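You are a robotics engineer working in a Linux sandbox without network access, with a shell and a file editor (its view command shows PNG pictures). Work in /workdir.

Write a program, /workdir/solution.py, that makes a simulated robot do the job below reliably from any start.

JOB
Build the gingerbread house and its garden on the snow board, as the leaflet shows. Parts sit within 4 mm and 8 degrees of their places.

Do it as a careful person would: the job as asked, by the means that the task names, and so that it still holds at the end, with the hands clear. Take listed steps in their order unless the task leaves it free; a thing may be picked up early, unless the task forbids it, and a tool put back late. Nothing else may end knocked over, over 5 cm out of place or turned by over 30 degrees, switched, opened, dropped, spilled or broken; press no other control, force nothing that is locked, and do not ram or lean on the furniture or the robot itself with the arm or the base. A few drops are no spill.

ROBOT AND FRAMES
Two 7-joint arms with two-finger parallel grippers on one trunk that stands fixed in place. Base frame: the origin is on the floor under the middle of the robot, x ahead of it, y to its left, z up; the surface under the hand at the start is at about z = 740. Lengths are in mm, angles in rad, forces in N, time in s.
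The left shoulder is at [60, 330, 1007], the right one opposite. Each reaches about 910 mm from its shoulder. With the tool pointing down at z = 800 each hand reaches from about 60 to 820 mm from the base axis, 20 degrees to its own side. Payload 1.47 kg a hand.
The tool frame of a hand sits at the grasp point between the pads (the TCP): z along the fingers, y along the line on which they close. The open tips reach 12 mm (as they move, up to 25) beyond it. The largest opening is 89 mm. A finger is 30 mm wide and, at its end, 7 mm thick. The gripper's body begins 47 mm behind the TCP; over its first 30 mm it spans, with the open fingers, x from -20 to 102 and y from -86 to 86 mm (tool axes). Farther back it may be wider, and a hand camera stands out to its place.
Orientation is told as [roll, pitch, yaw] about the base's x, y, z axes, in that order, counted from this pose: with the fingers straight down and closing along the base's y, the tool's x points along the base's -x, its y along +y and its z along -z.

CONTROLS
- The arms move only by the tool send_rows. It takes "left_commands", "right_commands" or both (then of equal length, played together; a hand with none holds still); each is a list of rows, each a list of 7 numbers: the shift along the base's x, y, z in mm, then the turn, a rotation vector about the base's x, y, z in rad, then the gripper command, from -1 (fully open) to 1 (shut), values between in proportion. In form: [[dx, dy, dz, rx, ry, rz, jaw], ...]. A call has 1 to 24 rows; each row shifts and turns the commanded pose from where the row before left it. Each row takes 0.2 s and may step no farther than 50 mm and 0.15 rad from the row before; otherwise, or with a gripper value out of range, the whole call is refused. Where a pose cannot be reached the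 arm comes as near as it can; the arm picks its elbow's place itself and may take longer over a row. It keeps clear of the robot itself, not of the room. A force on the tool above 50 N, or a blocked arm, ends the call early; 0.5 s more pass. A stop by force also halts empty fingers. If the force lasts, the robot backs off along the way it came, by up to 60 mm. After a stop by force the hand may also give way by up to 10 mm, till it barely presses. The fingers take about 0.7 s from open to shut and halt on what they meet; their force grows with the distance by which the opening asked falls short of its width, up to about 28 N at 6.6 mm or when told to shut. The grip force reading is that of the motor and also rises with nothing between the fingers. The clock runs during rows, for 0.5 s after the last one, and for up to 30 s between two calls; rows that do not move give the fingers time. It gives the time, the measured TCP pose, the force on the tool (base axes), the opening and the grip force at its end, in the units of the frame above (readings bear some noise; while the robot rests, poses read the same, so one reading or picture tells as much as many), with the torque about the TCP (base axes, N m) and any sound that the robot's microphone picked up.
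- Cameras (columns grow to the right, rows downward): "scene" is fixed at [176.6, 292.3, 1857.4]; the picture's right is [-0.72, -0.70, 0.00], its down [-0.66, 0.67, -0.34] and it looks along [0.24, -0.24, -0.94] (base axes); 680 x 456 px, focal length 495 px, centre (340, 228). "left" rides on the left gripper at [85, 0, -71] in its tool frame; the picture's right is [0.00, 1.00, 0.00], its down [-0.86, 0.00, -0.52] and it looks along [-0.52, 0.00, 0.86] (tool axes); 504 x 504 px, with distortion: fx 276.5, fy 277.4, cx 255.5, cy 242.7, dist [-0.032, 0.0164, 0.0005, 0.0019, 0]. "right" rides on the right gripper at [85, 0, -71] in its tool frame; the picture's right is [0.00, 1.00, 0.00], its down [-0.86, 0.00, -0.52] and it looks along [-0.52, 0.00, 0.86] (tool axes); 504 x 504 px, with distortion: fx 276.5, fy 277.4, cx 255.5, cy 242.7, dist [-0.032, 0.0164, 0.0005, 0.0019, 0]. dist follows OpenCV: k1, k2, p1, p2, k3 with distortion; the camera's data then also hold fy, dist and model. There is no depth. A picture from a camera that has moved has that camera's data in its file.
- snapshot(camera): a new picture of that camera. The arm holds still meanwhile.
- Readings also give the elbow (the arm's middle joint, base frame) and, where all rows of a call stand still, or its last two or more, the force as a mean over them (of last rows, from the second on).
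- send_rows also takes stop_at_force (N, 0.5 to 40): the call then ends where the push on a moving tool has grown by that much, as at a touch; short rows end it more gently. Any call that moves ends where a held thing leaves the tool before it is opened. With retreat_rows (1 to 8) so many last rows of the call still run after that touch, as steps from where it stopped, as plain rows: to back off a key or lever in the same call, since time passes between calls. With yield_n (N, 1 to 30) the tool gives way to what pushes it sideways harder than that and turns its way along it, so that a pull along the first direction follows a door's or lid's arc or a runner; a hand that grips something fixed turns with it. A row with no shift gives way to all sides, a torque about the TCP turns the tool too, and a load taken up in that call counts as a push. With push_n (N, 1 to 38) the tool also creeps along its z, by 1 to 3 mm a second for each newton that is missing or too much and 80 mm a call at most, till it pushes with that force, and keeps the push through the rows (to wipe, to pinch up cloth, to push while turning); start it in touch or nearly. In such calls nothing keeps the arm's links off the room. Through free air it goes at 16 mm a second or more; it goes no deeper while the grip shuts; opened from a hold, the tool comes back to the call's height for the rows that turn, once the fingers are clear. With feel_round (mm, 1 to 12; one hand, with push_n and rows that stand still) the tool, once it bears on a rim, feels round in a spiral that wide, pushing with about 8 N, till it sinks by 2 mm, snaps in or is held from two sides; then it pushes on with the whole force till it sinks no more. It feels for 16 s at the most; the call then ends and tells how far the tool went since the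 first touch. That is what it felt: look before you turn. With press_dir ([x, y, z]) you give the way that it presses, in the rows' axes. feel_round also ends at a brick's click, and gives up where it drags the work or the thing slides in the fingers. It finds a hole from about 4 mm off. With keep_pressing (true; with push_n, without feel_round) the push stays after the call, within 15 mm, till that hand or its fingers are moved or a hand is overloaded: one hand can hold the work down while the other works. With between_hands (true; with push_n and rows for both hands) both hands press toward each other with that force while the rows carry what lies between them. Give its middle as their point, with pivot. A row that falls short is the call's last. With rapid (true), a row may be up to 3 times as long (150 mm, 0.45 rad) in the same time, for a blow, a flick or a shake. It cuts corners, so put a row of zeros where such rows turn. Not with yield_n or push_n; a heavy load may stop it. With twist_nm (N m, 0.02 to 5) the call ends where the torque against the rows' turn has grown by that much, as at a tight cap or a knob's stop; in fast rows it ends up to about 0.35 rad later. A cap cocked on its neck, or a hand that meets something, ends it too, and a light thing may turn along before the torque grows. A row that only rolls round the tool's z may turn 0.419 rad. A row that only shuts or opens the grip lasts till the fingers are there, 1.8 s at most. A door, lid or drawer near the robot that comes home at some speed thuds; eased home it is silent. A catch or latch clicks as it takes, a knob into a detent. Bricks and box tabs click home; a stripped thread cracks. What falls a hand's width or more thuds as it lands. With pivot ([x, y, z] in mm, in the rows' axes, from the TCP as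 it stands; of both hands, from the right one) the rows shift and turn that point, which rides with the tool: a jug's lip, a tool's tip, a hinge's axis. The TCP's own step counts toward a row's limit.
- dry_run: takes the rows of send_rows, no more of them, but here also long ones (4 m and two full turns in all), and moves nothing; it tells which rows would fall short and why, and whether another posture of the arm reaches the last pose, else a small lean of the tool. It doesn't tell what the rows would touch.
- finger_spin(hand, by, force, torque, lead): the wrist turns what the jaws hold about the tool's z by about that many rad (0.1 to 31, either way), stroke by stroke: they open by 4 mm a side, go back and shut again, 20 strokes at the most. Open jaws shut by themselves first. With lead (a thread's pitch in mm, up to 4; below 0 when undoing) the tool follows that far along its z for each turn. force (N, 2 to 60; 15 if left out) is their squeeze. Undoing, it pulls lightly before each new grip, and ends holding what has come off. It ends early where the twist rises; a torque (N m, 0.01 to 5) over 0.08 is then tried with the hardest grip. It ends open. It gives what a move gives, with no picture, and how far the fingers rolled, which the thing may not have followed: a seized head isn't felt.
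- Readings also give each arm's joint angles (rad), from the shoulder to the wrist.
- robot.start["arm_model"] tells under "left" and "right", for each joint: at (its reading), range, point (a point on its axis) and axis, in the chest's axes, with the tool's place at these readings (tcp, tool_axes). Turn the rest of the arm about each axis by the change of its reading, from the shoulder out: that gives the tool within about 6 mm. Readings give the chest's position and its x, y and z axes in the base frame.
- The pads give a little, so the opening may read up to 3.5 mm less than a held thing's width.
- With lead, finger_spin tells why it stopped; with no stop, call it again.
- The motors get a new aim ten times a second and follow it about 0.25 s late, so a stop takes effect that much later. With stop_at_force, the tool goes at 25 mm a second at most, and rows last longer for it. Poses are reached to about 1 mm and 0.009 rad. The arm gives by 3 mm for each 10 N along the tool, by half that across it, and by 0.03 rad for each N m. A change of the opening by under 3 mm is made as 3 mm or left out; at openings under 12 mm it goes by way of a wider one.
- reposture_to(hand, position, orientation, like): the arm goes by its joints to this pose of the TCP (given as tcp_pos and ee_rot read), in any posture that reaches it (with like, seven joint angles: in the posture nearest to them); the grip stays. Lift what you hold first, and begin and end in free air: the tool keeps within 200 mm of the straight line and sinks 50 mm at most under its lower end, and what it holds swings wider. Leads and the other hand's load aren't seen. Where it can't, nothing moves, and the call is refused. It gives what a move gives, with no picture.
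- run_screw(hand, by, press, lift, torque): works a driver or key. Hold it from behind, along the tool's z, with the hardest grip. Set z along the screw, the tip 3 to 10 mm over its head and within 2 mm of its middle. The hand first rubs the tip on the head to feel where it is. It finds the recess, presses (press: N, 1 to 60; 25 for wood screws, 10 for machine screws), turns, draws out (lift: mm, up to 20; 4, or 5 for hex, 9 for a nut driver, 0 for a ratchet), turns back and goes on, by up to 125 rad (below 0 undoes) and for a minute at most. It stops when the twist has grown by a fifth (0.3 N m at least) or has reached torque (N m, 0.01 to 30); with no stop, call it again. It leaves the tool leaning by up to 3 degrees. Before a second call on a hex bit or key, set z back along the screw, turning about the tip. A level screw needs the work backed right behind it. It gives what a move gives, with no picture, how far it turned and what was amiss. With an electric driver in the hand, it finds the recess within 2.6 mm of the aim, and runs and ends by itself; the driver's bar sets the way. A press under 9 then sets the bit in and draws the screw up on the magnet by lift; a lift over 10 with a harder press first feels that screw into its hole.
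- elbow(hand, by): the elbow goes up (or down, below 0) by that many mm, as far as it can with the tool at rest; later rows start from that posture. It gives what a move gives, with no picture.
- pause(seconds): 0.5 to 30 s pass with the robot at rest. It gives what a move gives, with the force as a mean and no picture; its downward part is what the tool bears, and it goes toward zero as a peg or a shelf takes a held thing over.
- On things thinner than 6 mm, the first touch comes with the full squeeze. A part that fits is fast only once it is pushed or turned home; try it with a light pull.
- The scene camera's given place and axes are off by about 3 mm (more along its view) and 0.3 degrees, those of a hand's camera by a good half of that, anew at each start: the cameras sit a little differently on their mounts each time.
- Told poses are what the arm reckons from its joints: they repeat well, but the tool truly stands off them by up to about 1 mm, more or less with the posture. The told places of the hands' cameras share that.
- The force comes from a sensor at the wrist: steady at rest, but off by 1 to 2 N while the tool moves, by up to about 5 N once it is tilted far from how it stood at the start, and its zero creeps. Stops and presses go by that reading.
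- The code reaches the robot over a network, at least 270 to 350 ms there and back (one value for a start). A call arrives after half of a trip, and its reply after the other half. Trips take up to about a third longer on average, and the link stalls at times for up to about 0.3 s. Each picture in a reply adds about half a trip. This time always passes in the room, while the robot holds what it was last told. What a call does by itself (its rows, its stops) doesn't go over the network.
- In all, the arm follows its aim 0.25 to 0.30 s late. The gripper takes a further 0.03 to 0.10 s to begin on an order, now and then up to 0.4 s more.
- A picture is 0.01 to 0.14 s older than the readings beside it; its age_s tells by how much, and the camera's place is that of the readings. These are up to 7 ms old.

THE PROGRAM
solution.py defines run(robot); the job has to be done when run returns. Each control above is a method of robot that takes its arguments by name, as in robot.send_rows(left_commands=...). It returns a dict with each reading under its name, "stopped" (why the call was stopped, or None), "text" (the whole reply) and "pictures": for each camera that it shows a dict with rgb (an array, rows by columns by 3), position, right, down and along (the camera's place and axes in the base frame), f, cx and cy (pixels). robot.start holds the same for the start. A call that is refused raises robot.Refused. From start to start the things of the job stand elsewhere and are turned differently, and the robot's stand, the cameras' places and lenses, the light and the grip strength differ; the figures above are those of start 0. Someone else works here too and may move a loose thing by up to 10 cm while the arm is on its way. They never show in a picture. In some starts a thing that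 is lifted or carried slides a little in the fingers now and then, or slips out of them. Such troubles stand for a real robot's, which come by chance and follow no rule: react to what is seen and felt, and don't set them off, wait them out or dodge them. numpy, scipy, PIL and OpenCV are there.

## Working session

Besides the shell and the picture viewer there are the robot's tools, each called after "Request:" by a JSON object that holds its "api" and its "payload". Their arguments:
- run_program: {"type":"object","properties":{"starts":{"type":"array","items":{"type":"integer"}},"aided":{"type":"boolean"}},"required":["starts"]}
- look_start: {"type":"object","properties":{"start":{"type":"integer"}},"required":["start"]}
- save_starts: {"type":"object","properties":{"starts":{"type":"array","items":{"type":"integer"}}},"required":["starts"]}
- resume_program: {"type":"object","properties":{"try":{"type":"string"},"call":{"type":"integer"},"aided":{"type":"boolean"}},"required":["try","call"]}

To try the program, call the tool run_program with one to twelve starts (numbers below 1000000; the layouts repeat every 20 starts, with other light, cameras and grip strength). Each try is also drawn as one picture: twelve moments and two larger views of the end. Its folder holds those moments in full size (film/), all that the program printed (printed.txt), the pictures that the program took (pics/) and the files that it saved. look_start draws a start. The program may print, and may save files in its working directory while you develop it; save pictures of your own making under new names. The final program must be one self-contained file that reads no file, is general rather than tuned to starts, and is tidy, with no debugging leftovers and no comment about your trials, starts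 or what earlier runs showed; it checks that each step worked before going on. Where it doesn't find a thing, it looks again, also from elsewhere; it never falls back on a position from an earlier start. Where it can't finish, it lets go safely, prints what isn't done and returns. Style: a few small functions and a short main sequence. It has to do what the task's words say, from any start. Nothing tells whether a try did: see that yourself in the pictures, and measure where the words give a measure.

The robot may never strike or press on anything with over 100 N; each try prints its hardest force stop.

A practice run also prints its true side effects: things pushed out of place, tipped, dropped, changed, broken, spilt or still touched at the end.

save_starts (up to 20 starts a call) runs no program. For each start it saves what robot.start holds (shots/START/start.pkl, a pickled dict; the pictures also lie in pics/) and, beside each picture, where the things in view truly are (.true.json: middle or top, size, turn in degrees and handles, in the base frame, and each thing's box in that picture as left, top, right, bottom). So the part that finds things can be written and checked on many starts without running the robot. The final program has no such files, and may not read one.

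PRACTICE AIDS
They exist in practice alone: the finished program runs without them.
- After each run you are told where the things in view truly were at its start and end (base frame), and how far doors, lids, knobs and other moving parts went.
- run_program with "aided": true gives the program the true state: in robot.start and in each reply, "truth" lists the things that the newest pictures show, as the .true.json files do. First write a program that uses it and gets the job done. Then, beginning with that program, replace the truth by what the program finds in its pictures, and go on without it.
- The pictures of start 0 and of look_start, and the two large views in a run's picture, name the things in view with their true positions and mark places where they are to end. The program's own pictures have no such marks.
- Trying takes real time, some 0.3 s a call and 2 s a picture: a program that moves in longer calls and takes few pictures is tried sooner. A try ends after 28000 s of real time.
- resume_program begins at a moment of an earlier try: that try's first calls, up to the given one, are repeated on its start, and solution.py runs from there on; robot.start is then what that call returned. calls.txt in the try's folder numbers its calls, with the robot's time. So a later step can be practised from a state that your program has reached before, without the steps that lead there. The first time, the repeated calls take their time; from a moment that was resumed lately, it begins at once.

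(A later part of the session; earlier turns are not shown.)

```bash
cd /workdir && cat src/a_geometry.py
```

```text
"""Builds the gingerbread house and its garden on the snow board, in the leaflet's order.

Poses are 4x4 matrices in the base frame (mm).  Every thing has a small solid model.  It is
first found by its colours and then measured by fitting its outline to a hand camera's picture.
"""
from collections import Counter
from contextlib import suppress
from itertools import cycle

import cv2
import numpy as np
from scipy.ndimage import binary_fill_holes
from scipy.spatial.transform import Rotation

# ---------------------------------------------------------------- poses

inv = np.linalg.inv
DOWN = np.diag([-1.0, 1.0, -1.0, 1.0])


def at(x=0.0, y=0.0, z=0.0, roll=0.0, pitch=0.0, yaw=0.0):
    """A pose from a place and three angles in degrees."""
    pose = np.eye(4)
    pose[:3, :3] = Rotation.from_euler("xyz", [roll, pitch, yaw], degrees=True).as_matrix()
    pose[:3, 3] = x, y, z
    return pose


def place_of(pose):
    return np.r_[pose[:3, 3], Rotation.from_matrix(pose[:3, :3]).as_euler("xyz", degrees=True)]


def from_vector(v):
    """A pose from a shift and a rotation vector."""
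    pose = np.eye(4)
    pose[:3, :3], pose[:3, 3] = cv2.Rodrigues(np.array(v[3:], float))[0], v[:3]
    return pose


def between(a, b):
    """The shift and the rotation vector, in base axes, that lead from pose a to pose b."""
    turn = Rotation.from_matrix(b[:3, :3] @ a[:3, :3].T).as_rotvec()
    return np.r_[b[:3, 3] - a[:3, 3], turn]


def apart(a, b):
    """How far two poses differ, in mm and in degrees."""
    v = between(a, b)
    return np.linalg.norm(v[:3]), np.degrees(np.linalg.norm(v[3:]))


def carry(pose, points):
    return np.asarray(points, float) @ pose[:3, :3].T + pose[:3, 3]


def lifted(pose, height):
    return at(z=height) @ pose


def withdrawn(tool, distance):
    """A hand drawn back as steeply as it can without a finger meeting what lies between them."""
    way = np.array([0, 0, 1]) - tool[2, 1] * tool[:3, 1]
    return at(*distance * way / np.linalg.norm(way)) @ tool


def heading(pose):
    return np.degrees(np.arctan2(pose[1, 0], pose[0, 0]))


def level(pose, z):
    """The same place and heading, standing upright at height z."""
    return at(*pose[:2, 3], z, yaw=heading(pose))


# ---------------------------------------------------------------- solid models

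class Solid:
    """A union of prisms of one colour: its faces, points all over it, and points along its edges.

    Each edge point has its tangent, and the normal of the prism's cap that it bounds, if any.
    """

    def __init__(self, colour, *prisms, spacing=2.0):
        self.colour, self.faces, edges = colour, [], []
        for rings, low, high, frame in prisms:
            caps = [[carry(frame, np.c_[r, np.full(len(r), h)]) for r in rings] for h in (low, high)]
            self.faces += caps if high > low else caps[:1]
            for a, b in zip(*caps):
                a2, b2, up = np.roll(a, -1, 0), np.roll(b, -1, 0), np.tile(frame[:3, 2], (len(a), 1))
                edges += zip(b, b2, up)
                if high > low:
                    edges += [*zip(a2, a, -up), *zip(a, b, 0 * up)]
                    self.faces += [[np.array(quad)] for quad in zip(a, a2, b2, b)]
        points = []
        for a, b, cap in edges:
            length = np.linalg.norm(b - a)
            count = max(1, int(length / spacing))
            points += [(a + (b - a) * (i + 0.5) / count, (b - a) / length, cap) for i in range(count)]
        self.points, self.tangents, self.caps = self.edges = np.swapaxes(points, 0, 1)
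        self.middle = (self.points.min(0) + self.points.max(0)) / 2
        shrink = np.random.default_rng(0).uniform(0, 0.9, (len(points), 1)) ** 0.3
        self.inside = self.middle + (self.points - self.middle) * shrink


def rectangle(width, depth, x=0.0, y=0.0):
    return np.array([[-1, -1], [1, -1], [1, 1], [-1, 1]]) * [width / 2, depth / 2] + [x, y]


def circle(radius, x=0.0, y=0.0, sides=16):
    angles = np.arange(sides) * 2 * np.pi / sides
    return np.c_[np.cos(angles), np.sin(angles)] * radius + [x, y]


def slab(rings, low, high, frame=at()):
    return rings, low, high, frame


def box(x0, y0, z0, x1, y1, z1):
    return slab([rectangle(x1 - x0, y1 - y0, (x0 + x1) / 2, (y0 + y1) / 2)], z0, z1)


def plate(colour, half):
    """A standing biscuit from the right half of its outline: x along it, y through it, z up."""
    half = np.array(half, float)
    other = half[::-1][half[::-1, 0] > 0] * [-1, 1]
    return Solid(colour, slab([np.r_[half, other]], -3, 3, at(roll=90)))


def ball(colour, radius=11.0):
    heights = np.sin(np.radians(np.arange(7.5, 90, 15))) * radius
    return Solid(colour, *(slab([circle(np.sqrt(radius ** 2 - h ** 2))], -h, h) for h in heights), spacing=4)


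TABLE_Z, BOARD_Z, RACK_Z = 740.0, 760.0, 758.0

GABLE = plate("ginger", [(58, 0), (60, 2), (60, 74.5), (49.3, 85), (47, 82), (47, 41), (39, 41), (39, 82),
                         (36.5, 85), (36.5, 98), (31, 103.5), (35, 109), (35.5, 115), (30, 120.5),
                         (25, 120), (19.5, 115), (0, 134.5)])
WALL = plate("ginger", [(38.7, 0), (41.2, 2.5), (41.2, 30), (48.8, 30), (48.8, 2.5), (51.3, 0), (62, 0), (62, 60)])
DOOR = plate("chocolate", [(14, 0), (16, 2), (16, 44), (14.8, 50.1), (11.3, 55.3), (6.1, 58.8), (0, 60)])
LOWER_TREE = plate("green", [(21.8, 0), (21.8, 13), (28.8, 13), (18, 32), (22.5, 32), (12, 55), (6.3, 55),
                             (3.8, 52.5), (3.8, 33.5)])
UPPER_TREE = plate("green", [(3.8, 21), (3.8, 3), (6.3, 0), (28.8, 0), (18.5, 19), (22.5, 19), (12.5, 39.5),
                             (15.5, 39.5), (0, 68)])
FENCE = plate("wood", [(30, 0), (32, 2), (32, 36), (24, 44), (16, 36), (8, 44), (0, 36)])
ROOF = Solid("ginger", slab([rectangle(140, 100), *(rectangle(11, 17.5, x, 13.5) for x in (-45, 45))], 0, 6))
KNOB = Solid("pink", slab([circle(9, 0, 4.5)], 6, 22))
CANE = Solid("striped", slab([circle(6)], -65, 65, at(pitch=90)))
CANE_REST = Solid("wood", box(-50, -14, -18, 50, 14, -6), spacing=4)
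STICK = Solid("white", slab([circle(2.5)], -43, -12), slab([circle(1.7)], -44, -43))
HOLE = Solid("black", slab([circle(3.3)], 0, 0))
CUTS = [circle(3.3, -27, -80, 8), circle(3.3, 27, -80, 8),
        *(rectangle(length, 7.6, x, y) for length, x, y in [(121.2, 0, -22), (121.2, 0, 68), (33.2, 0, -35), (45.2, -113, -22),
                                                            (45.2, 113, -22), (65.2, -85, -82), (65.2, 85, -82)])]
OPENINGS = Solid("black", slab(CUTS, 0, 0))
BOARD = Solid("snow", slab([rectangle(296, 200, 0, -2), *CUTS], 0, 0))
BOARD_SIDES = Solid("not gold", box(-148, -102, -12.5, 148, 98, 0))
GARDEN_RACK = Solid("wood", box(-100, -80, -18, 100, 80, 0), spacing=4)
WALL_RACK = Solid("baked", box(-75, -76, -18, 75, 76, 0), spacing=4)
LEAFLET = Solid("white", slab([rectangle(420, 297, 0, 148.5)], 0, 0, at(roll=62)), spacing=4)
DRAWINGS = carry(at(roll=62), [(x + dx, y + dy, 0) for x, y in [(-145, 45), (-20, 55), (126, 55), (-145, 135), (-45, 135),
                                                                (55, 135), (155, 135), (53, 228), (160, 228)]
                               for dx, dy in circle(12, sides=6)])
PAD = np.array([(15.7, -22), (15.7, 11), (14.4, 12.3), (-14.4, 12.3), (-15.7, 11), (-15.7, -22)])
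OPEN_PADS = Solid("black", *(slab([PAD], y, y + 6.8, at(roll=90)) for y in (-52, 45.2)), spacing=1)


def fingertip(width):
    """How far the fingers reach beyond the tool point at this opening."""
    return np.sqrt(55 ** 2 - (width / 2 - 8.9) ** 2) - 29.7


def hand_boxes(width):
    """The hand in tool axes as boxes (low corner, high corner): pads, links, body, camera and wrist."""
    y, z = width / 2, fingertip(width)
    finger = np.array([(-15.7, y, z - 35, 15.7, y + 7, z), (-9, y, z - 45, 9, y + 12.5, z - 7),
                       (-15, y, -50, 15, y + 22, z - 40), (-13, y, -75, 13, y + 49, z - 60)])
    mirrored = finger[:, [0, 4, 2, 3, 1, 5]] * [1, -1, 1, 1, -1, 1]
    body = [(-24, -50, -60, 24, 50, -46), (-37, -50, -150, 37, 50, -58), (-60, -20, -115, -37, 20, -80),
            (72, -24, -97, 110, 24, -62), (-55, -55, -300, 55, 55, -150)]
    return np.array([row for pair in zip(finger, mirrored) for row in pair] + body)


CORNERS = [(x, y, z) for x in (0, 3) for y in (1, 4) for z in (2, 5)]


def hand_solid(width, first=0):
    return Solid("black", *(box(*corners) for corners in hand_boxes(width)[first:-2]), spacing=500)
```

```bash
cd /workdir && ls runs | tail -30; cat sm.sh lg.sh; for s in 209 210; do d=$(ls -d runs/027*$s* | head -1); echo "#### $d"; grep -E "==|FAIL|found|NO GRIP|drag|plan|STOP|GIVE" $d/log.txt | cut -c1-190 | tail -75; done
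```

```text
025_start178
025_start179
025_start180
025_start181
025_start182
025_start183
026_start184
026_start185
026_start186
026_start187
026_start188
026_start189
026_start190
026_start191
026_start192
026_start193
026_start194
026_start196
027_start200
027_start201
027_start202
027_start203
027_start204
027_start205
027_start206
027_start207
027_start208
027_start209
027_start210
027_start212
# short story of a run: sm.sh runs/X [width] [lines]
./lg.sh $1 ${2:-150} | grep -E "STOP|found|FAIL|plan|GIVE|TEXT|dry" | grep -v "FAIL transfer\|stops so far\|FAIL test" | sed -n '10,$p' | awk '{k=$0; sub(/^\[[^]]*\] /,"",k); if(k!=p) print; p=k}' | sed 's/ goal \[/ →[/; s/send_rows //' | head -${3:-30}
#!/bin/bash
sed 's/  */ /g; s/\[ /[/g; s/ \]/]/g; s/-0\. /0 /g; s/ 0\. / 0 /g' $1/log.txt | cut -c1-${2:-170}
#### runs/027_start209
[ 953.4 c423 p49] == upper tree
[ 953.4 c423 p49]   plan upper tree: right cost 0.18 grip 9 goal [-113.  -22.    1.    0.    0.   90.]
[1011.2 c452 p53] == upper tree
[1011.2 c452 p53]   plan upper tree: right cost 0.09 grip 9 goal [113. -22.   1.   0.   0.  90.]
[1043.2 c466 p54]    STOP send_rows test drop in row 21 of 24
[1043.2 c466 p54]    FAIL transfer test drop in row 21 of 24 0.0 2.4
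[1043.2 c466 p54]    FAIL test drop in row 21 of 24 true: [  -3.8  224.3 -190.1] yaw 1 tilt 0/1
[1043.2 c466 p54] == upper tree
[1072.9 c483 p57]    found upper tree None [ 558.6 -117.2  786.7 -177.7   71.6 -165.6] 0.52 true: [-0.6 -0.3 -1.5] yaw -2 tilt 108/108
[1072.9 c483 p57]    NO GRIP None
[1112.8 c487 p57]    drag right [ 584.9 -112.6  804.4  180.     0.   -45. ] [ 585.1 -112.   827.8  179.7    0.   -45.1] [ 0.2 -0.6  1. ]
[1114.5 c488 p57]    FAIL no grip reaches both its place and its goal true: [-0.6 -0.3 -1.5] yaw -2 tilt 108/108
[1119.5 c490 p57] == upper tree
[1148.9 c507 p60]    found upper tree None [ 558.3 -117.2  785.9 -179.1  -72.7   10.6] 0.60 true: [ 0.8  0.  -1.5] yaw 1 tilt 108/107
[1148.9 c507 p60]    NO GRIP None
[1193.8 c512 p60]    drag right [ 582.8 -113.8  814.9  180.     0.   -45. ] [ 583.2 -112.4  828.   180.    -0.2  -44.8] [ 0.4 -0.1  0.6]
[1195.4 c513 p60]    FAIL no grip reaches both its place and its goal true: [ 0.8  0.  -1.5] yaw 1 tilt 108/107
[1200.3 c515 p60] == upper tree
[1229.4 c532 p63]    found upper tree None [ 557.5 -118.4  785.4  178.2   72.7 -170. ] 0.47 true: [-1.6  0.8 -0.6] yaw 1 tilt 108/107
[1229.4 c532 p63]    NO GRIP None
[1272.2 c537 p63]    drag right [ 584.3 -111.3  811.3  180.     0.   -45. ] [ 583.7 -110.5  827.5  179.9   -0.2  -45. ] [ 0.4 -0.3  0.4]
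[1273.9 c538 p63]    FAIL no grip reaches both its place and its goal true: [-1.6  0.8 -0.6] yaw 1 tilt 108/107
[1278.8 c540 p63] == upper tree
[1304.6 c556 p66]    found upper tree None [ 557.6 -117.3  786.6  177.4  -72.1   14.3] 0.61 true: [ 0.7  0.1 -0.6] yaw -2 tilt 108/108
[1304.6 c556 p66]    NO GRIP None
[1345.1 c560 p66]    drag right [ 584.  -112.9  804.5  180.     0.   -45. ] [ 584.  -113.1  827.9  179.9   -0.2  -45.2] [-0.2  0.2  0.3]
[1346.8 c561 p66]    FAIL no grip reaches both its place and its goal true: [ 0.7  0.1 -0.6] yaw -2 tilt 108/108
[1351.8 c563 p66] == upper tree
[1383.9 c580 p69]    found upper tree None [ 557.3 -118.7  785.9 -179.1  -72.4    9.9] 0.44 true: [ 1.  -0.7 -1.4] yaw 1 tilt 108/108
[1383.9 c580 p69]    NO GRIP None
[1427.4 c585 p69]    drag right [ 581.8 -115.5  814.8  180.     0.    45. ] [ 582.8 -115.4  828.3  179.9    0.    44.7] [ 0.  -0.3  0.9]
[1429.0 c586 p69]    FAIL no grip reaches both its place and its goal true: [ 1.  -0.7 -1.4] yaw 1 tilt 108/108
[1434.0 c588 p69] == upper tree
[1458.2 c603 p72]    found upper tree None [ 556.7 -117.7  786.3  178.5  -72.3   12.4] 0.55 true: [ 0.8  0.3 -0.8] yaw -1 tilt 108/108
[1458.2 c603 p72]    NO GRIP None
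[1500.0 c607 p72]    drag right [ 581.2 -114.4  815.1  180.     0.   -45. ] [ 582.1 -114.1  828.2 -179.9   -0.2  -45. ] [ 0.2 -0.4  1. ]
[1501.6 c608 p72]    FAIL no grip reaches both its place and its goal true: [ 0.8  0.3 -0.8] yaw -1 tilt 108/108
[1506.5 c610 p72] == upper tree
[1540.9 c627 p75]    found upper tree None [ 589.7 -116.5  765.5   11.5   13.  -158.1] 0.24 true: [ -2.7  -2.5 -22.1] yaw -11 tilt 108/17
[1540.9 c627 p75]   plan upper tree: right cost 0.35 grip 0 goal [113. -22.   1.   0.   0. -90.]
[1900.6 c806 p84]    FAIL transfer it does not go in 19.4 6.5
[1902.5 c807 p84]    FAIL it does not go in true: [ -9.6   2.3 -34.7] yaw -1 tilt 117/0
[1911.1 c810 p84] == upper tree
[1936.7 c826 p87]    found upper tree None [ 503.2 -127.1  786.6    4.7  -75.4 -167.1] 0.40 true: [ 1.1  0.8 -0.5] yaw 2 tilt 76/75
[1936.7 c826 p87]    NO GRIP None
[1981.0 c831 p87]    drag right [ 545.5 -115.1  825.3  180.     0.   -45. ] [ 545.4 -114.8  836.7  180.     0.   -45.2] [-0.1 -0.5  0.4]
[1982.6 c832 p87]    FAIL no grip reaches both its place and its goal true: [ 1.1  0.8 -0.5] yaw 2 tilt 76/75
[1988.0 c834 p87] == upper tree
[2016.6 c850 p90]    found upper tree None [ 503.4 -127.4  786.5    2.4  -76.4 -165. ] 0.34 true: [ 1.7  0.2 -0.6] yaw -0 tilt 76/76
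[2016.6 c850 p90]    NO GRIP None
[2062.3 c856 p90]    drag right [ 546.  -115.6  824.5  180.     0.   -45. ] [ 480.7 -143.   843.5 -179.9    0.   -44.7] [ 0.  -0.7 -0.4]
[2064.0 c857 p90]    FAIL no grip reaches both its place and its goal true: [ 1.7  0.2 -0.6] yaw -0 tilt 76/76
[2068.9 c859 p90] == upper tree
[2095.9 c875 p93]    found upper tree None [ 472.2 -126.   762.6   90.    -0.  -160.2] 0.57 true: [ 1.   0.4 -0.7] yaw 1 tilt 90/90
[2095.9 c875 p93]   plan upper tree: left cost 2.36 grip 61 goal [436. 264. 743.  90.   0.  45.]
[2183.8 c901 p94] == upper tree
[2183.8 c901 p94]   plan upper tree: right cost 3.54 grip 19 goal [113. -22.   1.   0.   0. -90.]
[2259.2 c936 p98] == fence
[2259.2 c936 p98]   plan fence: right cost 0.63 grip 1 goal [-85. -82. -12.   0.   0. 180.]
[2347.9 c977 p102] == fence
[2347.9 c977 p102]   plan fence: right cost 2.01 grip 1 goal [ 85. -82. -12.   0.   0. 180.]
[2380.9 c991 p103]    STOP send_rows test drop in row 12 of 24
[2380.9 c991 p103]    FAIL transfer test drop in row 12 of 24 0.1 60.4
[2380.9 c991 p103]    FAIL test drop in row 12 of 24 true: [ 134.   -94.9 -226. ] yaw -78 tilt 0/15
[2380.9 c991 p103] == fence
[2408.4 c1007 p106]    found fence None [ 589.1 -148.8  758.5   94.5   22.7  -48.5] 0.61 true: [-0.1  0.1  0.3] yaw 1 tilt 97/94
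[2408.4 c1007 p106]    NO GRIP None
[2459.6 c1014 p106]    drag right [ 578.9 -153.9  785.   180.     0.   -45. ] [ 529.3 -202.3  769.4  179.9    0.1  -45. ] [ 0.2 -0.4 -0.3]
[2461.3 c1015 p106]    FAIL no grip reaches both its place and its goal true: [-0.1  0.1  0.3] yaw 1 tilt 97/94
[2466.3 c1017 p106] == fence
[2466.3 c1017 p106] GIVE UP fence
[2466.3 c1017 p106] == red lollipop
[2466.3 c1017 p106] GIVE UP red lollipop
[2466.3 c1017 p106] == yellow lollipop
[2466.3 c1017 p106] GIVE UP yellow lollipop
#### runs/027_start210
[ 742.6 c356 p42]   plan lower tree: right cost 3.21 grip 18 goal [ 380. -340.  740.    0.    0.  -45.]
[ 810.8 c375 p43]    STOP send_rows stopped in row 24 (right hand): the held thing left the tool; the commanded pose is now the measured one
[ 810.8 c375 p43]    FAIL transfer stopped in row 24 (right hand): the held thing left the tool; the commanded pose is now the measured one 0.1 38.9
[ 810.8 c375 p43]    FAIL stopped in row 24 (right hand): the held thing left the tool; the commanded pose is now the measured one true: [ 162.9   54.6 -234.4] yaw 20 tilt 90/32
[ 810.8 c375 p43] == lower tree
[ 841.9 c392 p46]    found lower tree None [ 360.8 -328.   741.5    0.8    0.2  -45.8] 0.29 true: [ 2.2 -3.  -1. ] yaw 1 tilt 0/1
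[ 841.9 c392 p46]   plan lower tree: right cost 0.36 grip 9 goal [113. -22. -12.   0.   0.   0.]
[ 916.5 c426 p50] == upper tree
[ 916.5 c426 p50]   plan upper tree: right cost 0.21 grip 0 goal [-113.  -22.    1.    0.    0.  -90.]
[ 949.2 c440 p51]    STOP send_rows test drop in row 17 of 24
[ 949.2 c440 p51]    FAIL transfer test drop in row 17 of 24 0.1 2.1
[ 949.2 c440 p51]    FAIL test drop in row 17 of 24 true: [  21.8  402.5 -229.9] yaw 55 tilt 0/1
[ 949.2 c440 p51] == upper tree
[ 975.4 c456 p54]    found upper tree None [ 472.2 -100.7  763.4   90.    -0.    73.2] 0.56 true: [-1.  -0.4 -1.6] yaw -1 tilt 90/90
[ 975.4 c456 p54]   plan upper tree: right cost 2.92 grip 18 goal [ 360. -380.  740.    0.    0.  -45.]
[1027.9 c470 p55]    FAIL transfer the fingers missed it 6.2 28.3
[1027.9 c470 p55]    FAIL the fingers missed it true: [ 0.1 -0.4 -1.9] yaw -0 tilt 90/90
[1032.8 c472 p55] == upper tree
[1059.5 c488 p58]    found upper tree None [470.9 -90.2 762.3  90.1   0.   56.3] 0.58 true: [-0.2  0.7  1.2] yaw 2 tilt 90/90
[1059.5 c488 p58]   plan upper tree: right cost 3.04 grip 19 goal [ 360. -380.  740.    0.    0.  -45.]
[1144.7 c513 p59] == upper tree
[1144.7 c513 p59]   plan upper tree: right cost 0.40 grip 9 goal [-113.  -22.    1.    0.    0.   90.]
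[1170.6 c526 p60]    FAIL transfer the fingers missed it 18.5 0.0
[1170.6 c526 p60]    FAIL the fingers missed it true: [ -0.5  30.  -29.2] yaw 0 tilt 90/4
[1175.5 c528 p60] == upper tree
[1204.1 c544 p63]    found upper tree None [ 352.8 -386.   742.7   90.    -0.   133.4] 0.52 true: [-0.7  0.3 -2.7] yaw -1 tilt 90/90
[1204.1 c544 p63]   plan upper tree: right cost 3.34 grip 19 goal [ 380. -360.  740.    0.    0. -135.]
[1283.8 c568 p64] == upper tree
[1283.8 c568 p64]   plan upper tree: right cost 0.98 grip 1 goal [-113.  -22.    1.    0.    0.  -90.]
[1343.0 c597 p68] == upper tree
[1343.0 c597 p68]   plan upper tree: right cost 0.10 grip 0 goal [113. -22.   1.   0.   0. -90.]
[1403.3 c627 p72] == fence
[1403.3 c627 p72]   plan fence: right cost 0.66 grip 1 goal [-85. -82. -12.   0.   0. 180.]
[1438.1 c643 p73]    STOP send_rows test drop in row 3 of 23
[1438.1 c643 p73]    FAIL transfer test drop in row 3 of 23 0.1 59.1
[1438.1 c643 p73]    FAIL test drop in row 3 of 23 true: [ -89.7 -319.8 -254.4] yaw 26 tilt 0/2
[1438.1 c643 p73] == fence
[1472.0 c660 p76]    found fence None [ 461.3 -214.6  743.1   90.     0.   -40.9] 0.84 true: [-0.  -0.1 -1.7] yaw -1 tilt 90/90
[1472.0 c660 p76]   plan fence: right cost 4.26 grip 8 goal [-85. -82. -12.   0.   0. 180.]
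[1676.2 c755 p84] == fence
[1676.2 c755 p84]   plan fence: right cost 0.68 grip 1 goal [ 85. -82. -12.   0.   0. 180.]
[1753.3 c789 p88] == red lollipop
[1753.3 c789 p88]   plan red lollipop: right cost 2.17 grip 4 goal [ 360. -380.  751.    0.   78. -135.]
[1823.8 c813 p89] == red lollipop
[1823.8 c813 p89]   plan red lollipop: right cost 3.26 grip 0 goal [-27. -80.  32.   0.   0.  90.]
[1859.7 c831 p90]    STOP send_rows stopped in row 16 (right hand): the held thing left the tool; the commanded pose is now the measured one
[1859.7 c831 p90]    FAIL transfer stopped in row 16 (right hand): the held thing left the tool; the commanded pose is now the measured one 0.0 16.1
[1859.7 c831 p90]    FAIL stopped in row 16 (right hand): the held thing left the tool; the commanded pose is now the measured one true: [ 272.5 -146.9  -65.4] yaw 6 tilt 78/44
[1859.7 c831 p90] == red lollipop
[1881.8 c846 p93]    found red lollipop None [ 279.6   62.3  769.8   -0.    50.3 -138.5] 0.02 true: [ 614.2    9.5 -364.3] yaw 74 tilt 79/50
[1925.8 c862 p95]    found red lollipop None [ 995.8  165.   751.3   -0.    78.  -114.3] 0.07 true: [ 782.6 -643.1  343.9] yaw 49 tilt 79/78
[1955.8 c876 p97]    found red lollipop None [1002.7  190.6  750.4   -0.    88.  -113.4] 0.05 true: [ 713.2 -647.   491.2] yaw 48 tilt 79/88
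[1984.6 c890 p99]    found red lollipop None [ 990.8  266.4  751.3   -0.    78.  -124.6] 0.06 true: [ 821.7 -484.5  527.6] yaw 60 tilt 79/78
[2033.4 c910 p102]    found red lollipop None [ 394.2    8.   793.5 -180.    45.4  118.3] 0.01 true: [ 575.3 -170.3  486.4] yaw -3 tilt 79/135
[2060.8 c922 p104]    found red lollipop None [ 994.8  171.3  751.3   -0.    78.  -115.9] 0.05 true: [ 787.4 -625.2  367.1] yaw 51 tilt 79/78
[2090.5 c936 p106]    found red lollipop None [ 994.   177.6  751.3   -0.    78.  -136.5] 0.08 true: [ 827.2 -401.9  554.2] yaw 72 tilt 79/78
[2119.0 c950 p108]    found red lollipop None [ 991.   269.9  751.6    0.    78.  -126. ] 0.06 true: [ 824.7 -466.1  542.5] yaw 61 tilt 79/78
[2158.7 c968 p111]    found red lollipop None [260.6  21.9 751.    0.   78.   84.8] 0.02 true: [ 674.    46.4 -164.8] yaw 30 tilt 79/78
[2158.7 c968 p111] GIVE UP red lollipop
[2158.7 c968 p111] == yellow lollipop
[2158.7 c968 p111]   plan yellow lollipop: left cost 3.71 grip 1 goal [ 27. -80.  32.   0.   0.  75.]
[2204.8 c988 p112]    STOP send_rows test drop in row 13 of 24
[2204.8 c988 p112]    FAIL transfer test drop in row 13 of 24 0.0 16.3
[2204.8 c988 p112]    FAIL test drop in row 13 of 24 true: [ 140.5  179.1 -144.8] yaw -25 tilt 78/52
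[2204.8 c988 p112] == yellow lollipop
[2229.5 c1004 p115]    found yellow lollipop None [ 373.3 -167.6  764.8   -0.    88.2  -84.3] 0.02 true: [ 745.9  408.  -341.7] yaw -73 tilt 78/88
[2272.8 c1021 p117]    found yellow lollipop None [ 998.4  165.4  751.3   -0.    78.  -104.3] 0.07 true: [ 731.7 -254.6 -115.9] yaw -53 tilt 78/78
[2306.7 c1037 p119]    found yellow lollipop None [1001.   182.1  751.3   -0.    78.  -127.2] 0.07 true: [ 755.1 -217.6   -6. ] yaw -30 tilt 78/78
[2335.3 c1051 p121]    found yellow lollipop None [ 990.1  265.3  751.2   -0.    78.  -125.1] 0.06 true: [ 766.2 -165.7   46.3] yaw -32 tilt 78/78
[2375.1 c1069 p124]    found yellow lollipop None [ 359.3 -160.8  758.1  180.    77.4   66.6] 0.01 true: [ 838.8  209.5 -298.5] yaw -44 tilt 78/103
[2412.4 c1084 p126]    found yellow lollipop None [ 996.7  168.9  751.3   -0.    78.  -117.6] 0.07 true: [ 744.4 -239.3  -56.6] yaw -39 tilt 78/78
[2444.6 c1099 p128]    found yellow lollipop None [ 885.9  114.7  750.4 -180.    52.3 -130.6] 0.06 true: [600.9 165.6 453.1] yaw -26 tilt 78/128
[2473.9 c1113 p130]    found yellow lollipop None [ 992.5  273.   751.3    0.    78.  -123.9] 0.05 true: [ 767.2 -167.3   50.9] yaw -33 tilt 78/78
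[2506.4 c1129 p133]    found yellow lollipop None [ 376.4 -164.2  767.7   -0.    52.4  -65.1] 0.02 true: [ 491.9  491.1 -589.7] yaw 88 tilt 78/52
[2506.4 c1129 p133] GIVE UP yellow lollipop
```

```bash
cd /workdir && for s in 205 206; do d=$(ls -d runs/027*$s* | head -1); echo "#### $d"; ./lg.sh $d 150 | grep -E "FAIL|found|NO GRIP|drag|plan|STOP|GIVE" | grep -v "FAIL transfer\|FAIL test\|NO GRIP\|FAIL no grip" | sed -n '14,70p'; done
```

```text
#### runs/027_start205
[667.5 c286 p30] found gable snow board [464.6 37. 748.1 -0.1 -0.4 -89.1] 0.48 true: [-0.5 -0.7 0.6] yaw 0 tilt 0/0
[667.5 c286 p30] plan side wall: left cost 0.48 grip 9 goal [43. 23. 0 0. 0 90.]
[749.7 c320 p34] plan side wall: left cost 0.44 grip 9 goal [-43. 23. 0 0. 0 90.]
[820.2 c353 p38] plan door: right cost 1.22 grip 0 goal [0. -35. -12. 0 0. 180.]
[864.6 c372 p39] STOP send_rows test drop in row 4 of 15
[902.1 c391 p42] found door None [441.8 38. 761.7 90. 0 -137.2] 0.97 true: [0.2 1.3 0.3] yaw 0 tilt 90/90
[955.1 c398 p42] drag left [408.7 65.9 787.8 180. 0 -0.] [343.4 64. 791.2 179.8 -0.4 -0.] [7.7 -0.3 5.8]
[991.8 c418 p45] found door None [350.7 26.5 742.4 90.1 0 -177.3] 0.54 true: [0.3 3.6 -0.5] yaw 1 tilt 92/90
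[991.8 c418 p45] plan door: right cost 2.39 grip 49 goal [661.2 -418.8 743. 90. 0 -45.]
[1045.0 c428 p46] FAIL the fingers met something on the way down true: [3.1 3.5 0.1] yaw -0 tilt 92/90
[1085.0 c449 p49] found door None [349.7 25.1 742.6 90. 0 -177.5] 0.93 true: [0.4 0.4 1.] yaw 0 tilt 90/90
[1085.0 c449 p49] plan door: left cost 2.48 grip 49 goal [441.2 301.2 743. 90. 0 -45.]
[1143.6 c460 p50] STOP send_rows stopped in row 1 (left hand): the held thing left the tool; the commanded pose is now the measured one
[1171.9 c472 p50] plan door: right cost 3.91 grip 6 goal [0. -35. -12. 0 0. 180.]
[1366.3 c555 p57] STOP send_rows stopped in row 12 (right hand): the held thing left the tool; the commanded pose is now the measured one
[1366.3 c555 p57] FAIL stopped in row 12 (right hand): the held thing left the tool; the commanded pose is now the measured one true: [-476.9 -199.7 2
[1399.5 c572 p60] found door None [679.5 -444.2 743.6 90. 0 -109.1] 1.26 true: [-0.4 -0.6 0.3] yaw 0 tilt 90/90
[1399.5 c572 p60] plan door: right cost 4.08 grip 7 goal [0. -35. -12. 0 0. 180.]
[1507.5 c618 p64] plan roof panel: right cost 0.59 grip 2 goal [33.6 23. 88.9 45. 0 90.]
[1549.6 c638 p66] STOP send_rows test drop in row 1 of 10
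[1589.1 c657 p69] found roof panel None [497.1 -24.2 807.6 69.2 -2.4 1.6] 0.26 true: [-0.4 -2.2 1.8] yaw 0 tilt 65/69
[1620.6 c662 p69] drag right [509.4 -16.4 856.6 180. 0 45.] [509.6 -16.4 877.3 -179.8 -0.1 45.1] [-0.3 0 -0.2]
[1653.9 c680 p72] found roof panel None [497.2 -25.2 804.6 68.7 0.8 0.] 0.29 true: [-0.2 -0.9 3.4] yaw 2 tilt 62/69
[1693.2 c687 p72] drag right [511. -17.5 852.8 180. 0 45.] [511.8 -87.8 825.4 -179.7 -0.1 45.2] [-0.2 -0.3 -0.3]
[1739.1 c708 p75] found roof panel None [499. -70. 760.9 -0.3 0 2.2] 0.58 true: [0 0 -0.9] yaw -0 tilt 0/0
[1739.1 c708 p75] plan roof panel: right cost 0.80 grip 0 goal [33.6 23. 88.9 45. 0 90.]
[1822.3 c741 p79] plan roof panel: left cost 0.58 grip 0 goal [-33.6 23. 88.9 45. 0 -90.]
[1862.2 c759 p80] STOP send_rows test drop in row 14 of 24
[1889.6 c775 p83] found roof panel None [418.3 270.3 750.4 5. -5.7 -124.2] 0.63 true: [0.2 1.2 0.6] yaw 0 tilt 7/8
[1889.6 c775 p83] plan roof panel: left cost 0.58 grip 2 goal [-33.6 23. 88.9 45. 0 -90.]
[1970.4 c809 p87] plan candy stick: left cost 0.12 grip 0 goal [0. 23. 131. 0 0. -90.]
[2012.3 c826 p88] STOP send_rows test drop in row 14 of 24
[2040.7 c842 p91] found candy stick None [625.7 182.5 757. 0 6. 157.9] 0.38 true: -
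[2040.7 c842 p91] plan candy stick: left cost 0.60 grip 2 goal [0. 23. 131. -10. 0 -90.]
[2065.4 c850 p92] FAIL the fingers met something on the way down true: -
[2101.5 c869 p95] found candy stick None [626.9 186.5 751.8 0 -6.8 -19.9] 0.49 true: -
[2148.7 c875 p95] drag left [608.3 190.3 773. 180. 0 -0.] [673.9 216.4 776.3 179.7 0 -0.3] [-1.2 -2.3 5.6]
[2182.7 c894 p98] found candy stick None [677.2 198.9 746.9 0 0.2 163.] 0.50 true: -
[2182.7 c894 p98] plan candy stick: left cost 0.31 grip 4 goal [0. 23. 131. 10. 0 -90.]
[2207.2 c902 p99] FAIL the fingers met something on the way down true: -
[2237.9 c919 p102] found candy stick None [678.3 197.9 747.4 0 0.2 161.7] 0.57 true: -
[2237.9 c919 p102] plan candy stick: left cost 0.82 grip 0 goal [0. 23. 131. 0 0. -90.]
[2265.6 c927 p103] FAIL the fingers met something on the way down true: -
[2299.0 c945 p106] found candy stick None [679. 197.7 747.5 0 0.2 161.8] 0.54 true: -
[2299.0 c945 p106] plan candy stick: left cost 0.94 grip 5 goal [0. 23. 131. -10. 0 90.]
[2326.6 c953 p107] FAIL the fingers met something on the way down true: -
[2367.2 c972 p110] found candy stick None [679.9 200.1 747.3 0 0.2 162.8] 0.55 true: -
[2367.2 c972 p110] plan candy stick: left cost 0.99 grip 2 goal [0. 23. 131. -10. 0 -90.]
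[2393.4 c980 p111] FAIL the fingers met something on the way down true: -
[2426.4 c998 p114] found candy stick None [680.7 200. 747.3 0 0.1 163.2] 0.54 true: -
[2426.4 c998 p114] plan candy stick: left cost 1.00 grip 4 goal [0. 23. 131. 10. 0 -90.]
[2453.3 c1006 p115] FAIL the fingers met something on the way down true: -
[2458.5 c1008 p115] GIVE UP candy stick
#### runs/027_start206
[294.4 c124 p16] plan side wall: left cost 0.38 grip 9 goal [-43. 23. 0 0. 0 -90.]
[360.5 c155 p20] plan door: right cost 1.14 grip 0 goal [0. -35. -12. 0 0. 180.]
[400.8 c172 p21] STOP send_rows test drop in row 17 of 22
[430.9 c190 p24] found door None [541.5 -87.9 769. 88.5 3.8 167.8] 0.21 true: [-7.6 5.7 1.3] yaw -11 tilt 90/88
[487.4 c206 p27] found door None [552.8 -89.8 775.3 109.1 -88.4 153.] 0.31 true: [1.1 -2. 0.8] yaw 4 tilt 90/91
[544.0 c222 p30] found door None [556.4 -51.1 795.5 88.9 40.6 -7.7] 0.27 true: [12.4 -15.1 -22.3] yaw -15 tilt 90/89
[544.0 c222 p30] plan door: right cost 3.56 grip 6 goal [440. 340. 740. 0 0. 180.]
[601.0 c237 p31] FAIL the fingers missed it true: [10.8 -15.2 -20.7] yaw -20 tilt 90/91
[633.4 c255 p34] found door None [553. -89.8 777.6 115.8 -85.2 146.5] 0.34 true: [-0.3 -2.3 0.8] yaw 10 tilt 90/92
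[687.6 c270 p37] found door None [539.9 -86.7 764. 83.2 -15. 168.4] 0.22 true: [-5.8 10.3 1.6] yaw -11 tilt 90/83
[743.2 c286 p40] found door None [541.2 -85.1 765.7 74.2 -17.9 170.1] 0.30 true: [-5.5 4.5 0.5] yaw -13 tilt 90/75
[798.3 c302 p43] found door None [549.6 -33.2 767.6 97.4 17.4 -7.5] 0.28 true: [5.8 13.7 -6.7] yaw -15 tilt 90/97
[854.0 c318 p46] found door None [543.6 -91.5 771.5 89.7 19. 164.6] 0.20 true: [-3.7 3.3 4.4] yaw -8 tilt 90/90
[914.9 c335 p49] found door None [553.1 -89.7 774.2 66.4 -86.8 -164.] 0.29 true: [1.2 -2. 0.8] yaw -39 tilt 90/89
[967.7 c350 p52] found door None [540. -82.5 758.5 62.4 -14.4 169.2] 0.25 true: [-5.6 5.3 2.] yaw -12 tilt 90/63
[1024.3 c366 p55] found door None [555. -38.9 790.6 94. 19.4 -3.2] 0.24 true: [5.9 -12. -9.1] yaw -20 tilt 90/94
[1081.2 c382 p58] found door None [542.1 -87.6 771.5 87.1 -16.1 168.9] 0.26 true: [-5.7 4.8 0.8] yaw -12 tilt 90/87
[1137.1 c398 p61] found door None [547.3 -90.1 781.3 80.2 -17.7 170.3] 0.25 true: [-3.8 -9.7 0.8] yaw -13 tilt 90/81
[1191.8 c413 p64] found door None [539.8 -84.1 759.7 62.6 -13.3 168.4] 0.26 true: [-5.9 3.4 2.9] yaw -11 tilt 90/63
[1245.5 c428 p67] found door None [543.7 -32. 746.5 80.4 -3. -8.2] 0.31 true: [16.6 24.1 -0.4] yaw -15 tilt 90/80
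[1299.1 c443 p70] found door None [549.7 -89.4 787.2 96.1 -23.7 171.1] 0.36 true: [-5. -6.7 1.8] yaw -14 tilt 90/96
[1368.9 c462 p73] found door None [546.8 -91.7 780. 87.3 -49.8 171.8] 0.19 true: [-5.3 -1.5 3.5] yaw -15 tilt 90/88
[1426.4 c478 p76] found door None [552.7 -89.6 774.4 71.9 -86.7 -169.7] 0.28 true: [1.2 -1.8 0.6] yaw -33 tilt 90/89
[1478.7 c493 p79] found door None [553.2 -88.5 788.7 106.6 35.1 -173.9] 0.24 true: [3.2 -4.3 1.7] yaw -29 tilt 90/104
[1478.7 c493 p79] GIVE UP door
[1478.7 c493 p79] plan roof panel: right cost 0.43 grip 2 goal [-33.6 23. 88.9 45. 0 -90.]
[1574.2 c527 p83] plan roof panel: left cost 0.36 grip 0 goal [33.6 23. 88.9 45. 0 90.]
[1619.9 c551 p85] STOP send_rows test drop in row 1 of 10
[1658.2 c571 p88] found roof panel None [493.3 8. 804. 64.3 0.1 172.2] 0.33 true: [0.7 1.1 0.6] yaw -0 tilt 64/64
[1693.0 c577 p88] drag left [490.9 1.4 853. 180. 0 45.] [490.2 1.5 877. 179.9 -0.1 45.2] [-0.1 0.4 -0.1]
[1730.2 c597 p91] found roof panel None [491.9 5.8 799. 65.3 -1.8 171.9] 0.21 true: [-0.5 2.2 8.1] yaw 0 tilt 59/65
[1773.7 c606 p91] drag right [478. -1.3 847.3 180. 0 -45.] [412.2 -0.1 855.9 -179.2 -0.2 -45.1] [6.4 0.2 5.4]
[1813.4 c627 p94] found roof panel None [455.1 37.3 791.2 40. 0.6 178.5] 0.37 true: [-1.7 -0.4 2.2] yaw 0 tilt 40/40
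[1813.4 c627 p94] plan roof panel: left cost 1.09 grip 2 goal [33.6 23. 88.9 45. 0 90.]
[1857.2 c646 p96] found snow board None [483.1 39.4 759.3 -0.1 -0.1 88.5] 0.09 
[1904.0 c663 p98] found snow board None [481.4 -60.3 760.1 -0.1 0 88.7] 0.27 
[1952.2 c682 p101] plan candy stick: right cost 0.23 grip 1 goal [0. 23. 131. 0 0. -90.]
[2001.8 c705 p103] STOP send_rows test drop in row 1 of 8
[2036.5 c723 p106] found candy stick snow board [460. -59.9 891.2 0 -0.1 178.7] 0.58 true: -
```

```bash
cd /workdir && ./lg.sh runs/027_start205 200 | sed -n '/2148.7/,/2270/p' | head -30; cat mv.py | head -30; NOLOG=0 python3 mv.py 2 500 027_start205:99 027_start205:102 027_start205:103 027_start205:107
```

```text
[2148.7 c875 p95] drag left [608.3 190.3 773. 180. 0 -0.] [673.9 216.4 776.3 179.7 0 -0.3] [-1.2 -2.3 5.6]
[2150.4 c876 p95] FAIL no grip reaches both its place and its goal true: -
[2155.6 c878 p95] == candy stick
[2182.7 c894 p98] fit wall rack d [0.7 0.1 -0.1 0 0.1 0.4] share 0.88 n 161 
[2182.7 c894 p98] found candy stick None [677.2 198.9 746.9 0 0.2 163.] 0.50 true: -
[2182.7 c894 p98] plan candy stick: left cost 0.31 grip 4 goal [0. 23. 131. 10. 0 -90.]
[2201.9 c900 p99] fit candy stick d [0.5 0.5 0 0. 0 -0.7] share 0.77 n 288 true: -
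[2207.2 c902 p99] FAIL transfer the fingers met something on the way down 0.5 27.7
[2207.2 c902 p99] FAIL the fingers met something on the way down true: -
[2212.3 c904 p99] == candy stick
[2237.9 c919 p102] fit wall rack d [0.3 0.2 -0.1 0 0.1 -0.3] share 0.97 n 194 
[2237.9 c919 p102] found candy stick None [678.3 197.9 747.4 0 0.2 161.7] 0.57 true: -
[2237.9 c919 p102] plan candy stick: left cost 0.82 grip 0 goal [0. 23. 131. 0 0. -90.]
[2260.4 c925 p103] fit candy stick d [0.8 0 0. 0 0 0.4] share 0.80 n 245 true: -
[2265.6 c927 p103] FAIL transfer the fingers met something on the way down 0.4 28.1
[2265.6 c927 p103] FAIL the fingers met something on the way down true: -
[2270.7 c929 p103] == candy stick
# python3 mv.py cols size run:pic run:pic ...
from dev import *
cols,size=int(sys.argv[1]),int(sys.argv[2]); ims=[]
for a in sys.argv[3:]:
    d,k=a.split(':'); d=glob.glob(f'runs/{d}*')[0] if '/' not in d else d
    p=load(pics(d)[int(k)-1]); im=up(p['rgb']) if p['rgb'].shape[0]==504 else p['rgb'][:,112:568].copy()
    im=cv2.resize(im,(size,size),interpolation=cv2.INTER_CUBIC); cv2.putText(im,a,(5,20),0,.6,(255,0,0),2); ims.append(im)
tile(ims,cols)
```

View /workdir/tmp/a.png

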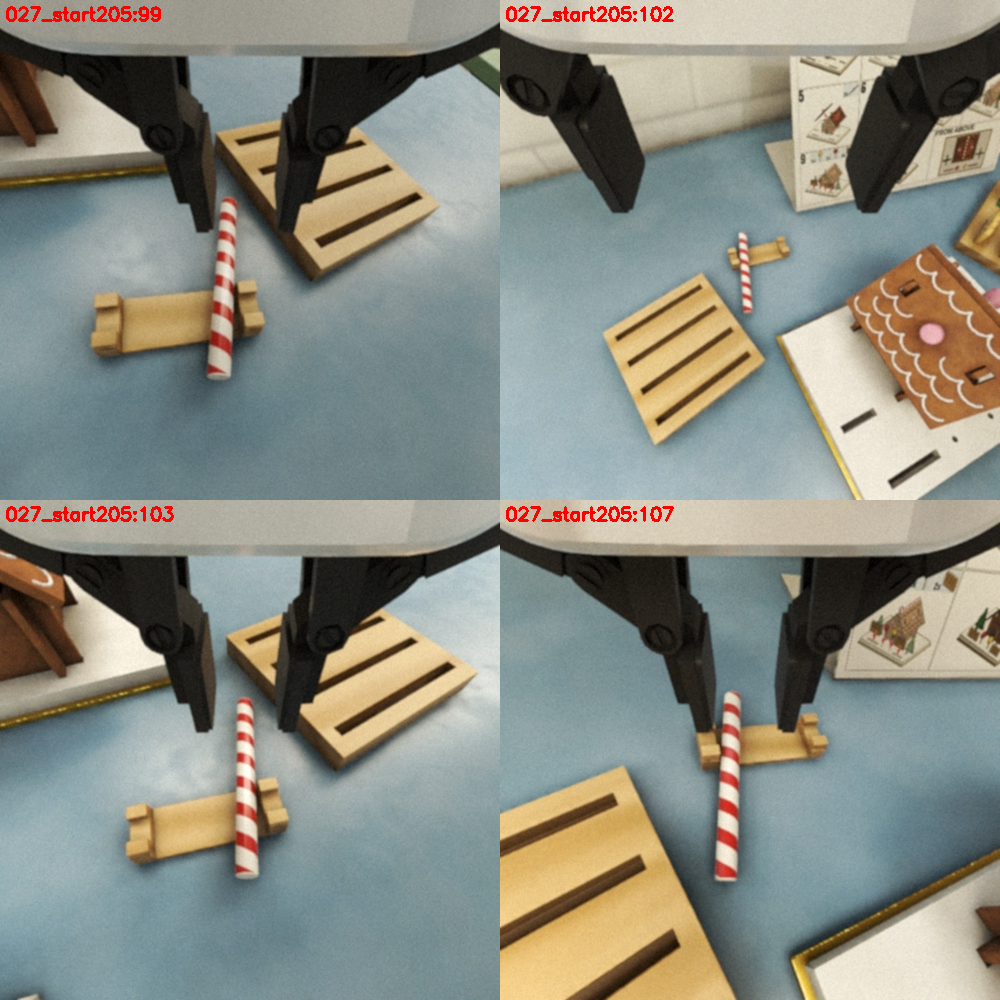

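```bash
cd /workdir && cat t38.py | head -30; export OMP_NUM_THREADS=1; for r in 021 022 023 024 025 026; do for d in runs/${r}_*; do grep -H "held thing left" $d/log.txt | grep STOP | sed 's/log.txt//; s/STOP send_rows stopped in//; s/(.*//' | tr -s ' ' | while read l; do echo "$l"; done; done; done | wc -l; python3 t38.py 025 026 2>&1 | tail -40
```

```text
import glob,re
for d in sorted(glob.glob('runs/02*')):
    try: L=open(d+'/log.txt').read().split('\n')
    except: continue
    part='?';prev=''
    for i,l in enumerate(L):
        if '== ' in l: part=l.split('== ')[1]
        if 'left the tool' in l and 'STOP' in l:
            f=[m for m in L[i:i+6] if 'true:' in m]; g=[m for m in L[i:i+14] if 'found' in m]
            print(d[5:],part.ljust(15),re.search(r'row \d+',l)[0].ljust(7),'after:',' '.join(prev.split(']',1)[1].split()[:2]).ljust(12),'thud' if any('thud' in m for m in L[i:i+2]) else '    ',re.sub(r'\s+',' ',g[0].split('found')[1].split('[',1)[1])[:90] if g else '')
        if l.strip() and 'STOP' not in l and 'TEXT' not in l: prev=l
26
020_start100 gable           row 9   after: grip 0.8     thud 
020_start101 gable           row 7   after: grip 1.5     thud 
020_start101 red lollipop    row 4   after: grip 2.2          
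020_start106 gable           row 16  after: grip 0.8          
020_start106 roof panel      row 5   after: grip 1.5     thud 
020_start111 roof panel      row 8   after: FAIL transfer      
021_start110 roof panel      row 4   after: grip 1.5          417.9 391. 740.2 -0.1 -0.1 6. ] 0.62 true: [ 1.2 0.8 -0.2] yaw 0 tilt 0/0
021_start119 roof panel      row 6   after: grip 1.5     thud  319.6 -318. 740.1 -0.2 0. -2.6] 0.73 true: [ 0.4 -1. -0.1] yaw -0 tilt 0/0
022_start130 door            row 16  after: grip 0.8     thud  427.6 25.2 776.1 -112.9 -85.9 19.5] 0.31 true: [0.9 1.5 1. ] yaw -3 tilt 90/92
023_start140 candy stick     row 4   after: grip 0.8           592.4 169.4 763.3 -0. 0. -107.1] 0.41 true: -
023_start140 candy stick     row 4   after: grip 2.2           591.7 168.3 763.3 -0. 0. -107.5] 0.43 true: -
023_start142 door            row 3   after: hand door         413. 21.2 777.3 106.3 14.4 176.8] 0.27 true: [ 39.7 12. -13.1] yaw -89 tilt 64/106
023_start143 gable           row 3   after: hand gable        472.9 -10.4 760.2 90.2 0. -88.3] 0.67 true: [ 0.6 3.1 -0.3] yaw 0 tilt 90/90
023_start144 side wall       row 5   after: grip 1.5          529.3 420.3 759.8 90.1 -0. 68.8] 0.65 true: [ 1.3 3.3 -0.8] yaw 0 tilt 90/90
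023_start144 side wall       row 6   after: grip 1.5          325.5 -39.5 747.5 84.9 -10.3 21.8] 0.61 true: [1.4 4.6 1.2] yaw 0 tilt 90/85
023_start144 door            row 3   after: hand door         429.8 99.4 759.6 -2.1 1.2 -83.1] 0.16 true: [1.5 4.8 0.7] yaw 1 tilt 9/2
023_start147 gable           row 5   after: grip 0.8          563.1 299.1 761.4 88.8 -0.5 105.2] 0.50 true: [0.3 0.1 0.1] yaw -0 tilt 90/89
023_start147 gable           row 5   after: grip 0.8           645.8 384.7 755.5 93.7 -7.4 -172.3] 0.75 true: [0.2 0.8 0.8] yaw 0 tilt 95/94
023_start154 red lollipop    row 7   after: grip 2.2           631.2 -367.9 748.6 0. 79.6 -90.8] 0.76 true: [-2.3 0.6 0.8] yaw -82 tilt 78/80
023_start157 red lollipop    row 12  after: grip 1.5     thud  501.5 -185. 750.5 0. 77.5 -108.1] 0.76 true: [-1.2 0.2 -0.5] yaw 78 tilt 79/77
024_start167 gable           row 14  after: grip 0.8     thud 531.1 42. 758.6 90.1 -0. -75.5] 0.73 true: [ 0.4 4.5 -0.9] yaw -1 tilt 90/90
024_start167 upper tree      row 8   after: grip 0.8     thud  508.4 -332.3 759.5 90. -0.1 -92.1] 0.61 true: [ 0.9 1.5 -2.6] yaw 1 tilt 90/90
024_start168 gable           row 11  after: grip 0.8          472.5 95.9 757.2 47.3 -2. -82.7] 0.44 true: [1.1 1.4 3.2] yaw -0 tilt 48/47
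024_start168 yellow lollipop row 24  after: grip 1.5     thud 590.2 94.3 750.9 0. 79.8 37.1] 0.66 true: [-2.1 -0.2 -0.1] yaw -71 tilt 86/80
024_start169 side wall       row 5   after: grip 1.5          670. 282.9 760.4 89.9 0. 108.8] 0.46 true: [-0.1 2.6 1.6] yaw 0 tilt 90/90
024_start169 side wall       row 24  after: grip 0.8     thud  426.8 -453.3 740.5 90. 0. 178.8] 1.08 true: [0.5 2.5 0.3] yaw 0 tilt 90/90
024_start169 roof panel      row 4   after: grip 2.2           453.8 -306. 739.4 -0.2 0. 143.3] 0.96 true: [-0.2 -0.2 0.6] yaw -0 tilt 0/0
024_start171 roof panel      row 1   after: grip 1.5           322.3 -140.9 739.1 -0.2 0.1 -89.2] 0.88 true: [-0.9 -0.3 0.9] yaw 0 tilt 0/0
025_start175 lower tree      row 11  after: grip 0.8     thud  507.6 -251.4 744. 90.1 -0.1 -92. ] 0.50 true: [-0.5 -0.9 -1.9] yaw -0 tilt 90/90
026_start192 gable           row 7   after: grip 0.8     thud 396. 124.5 761.4 90.2 -0. 108. ] 0.69 true: [-0. 1.9 -1. ] yaw -0 tilt 90/90
026_start194 red lollipop    row 24  after: grip 1.5     thud  460.8 -528.5 750. 0. 77.9 -178.2] 0.56 true: [-1.6 -0.9 -0.8] yaw -80 tilt 79/78
026_start196 roof panel      row 10  after: grip 1.5     thud  362.5 -221.5 741. -0. -0.1 81. ] 0.91 true: [-0.4 -0.6 -1. ] yaw -0 tilt 0/0
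027_start203 gable           row 5   after: grip 2.2          557.9 8.2 761. 90. -0.1 -85.5] 0.78 true: [-0.1 2.1 -0.1] yaw 0 tilt 90/90
027_start205 door            row 1   after: fit door          
027_start205 door            row 12  after: FAIL transfer thud  679.5 -444.2 743.6 90. 0. -109.1] 1.26 true: [-0.4 -0.6 0.3] yaw 0 tilt 90/90
027_start207 lower tree      row 1   after: grip 0.8           278.5 43.1 742.2 90. 0. -163.5] 0.54 true: [-1.4 0.8 0.1] yaw -1 tilt 90/90
027_start210 lower tree      row 24  after: grip 2.2     thud  360.8 -328. 741.5 0.8 0.2 -45.8] 0.29 true: [ 2.2 -3. -1. ] yaw 1 tilt 0/1
027_start210 red lollipop    row 16  after: grip 2.2     thud  279.6 62.3 769.8 -0. 50.3 -138.5] 0.02 true: [ 614.2 9.5 -364.3] yaw 74 tilt 79/50
```

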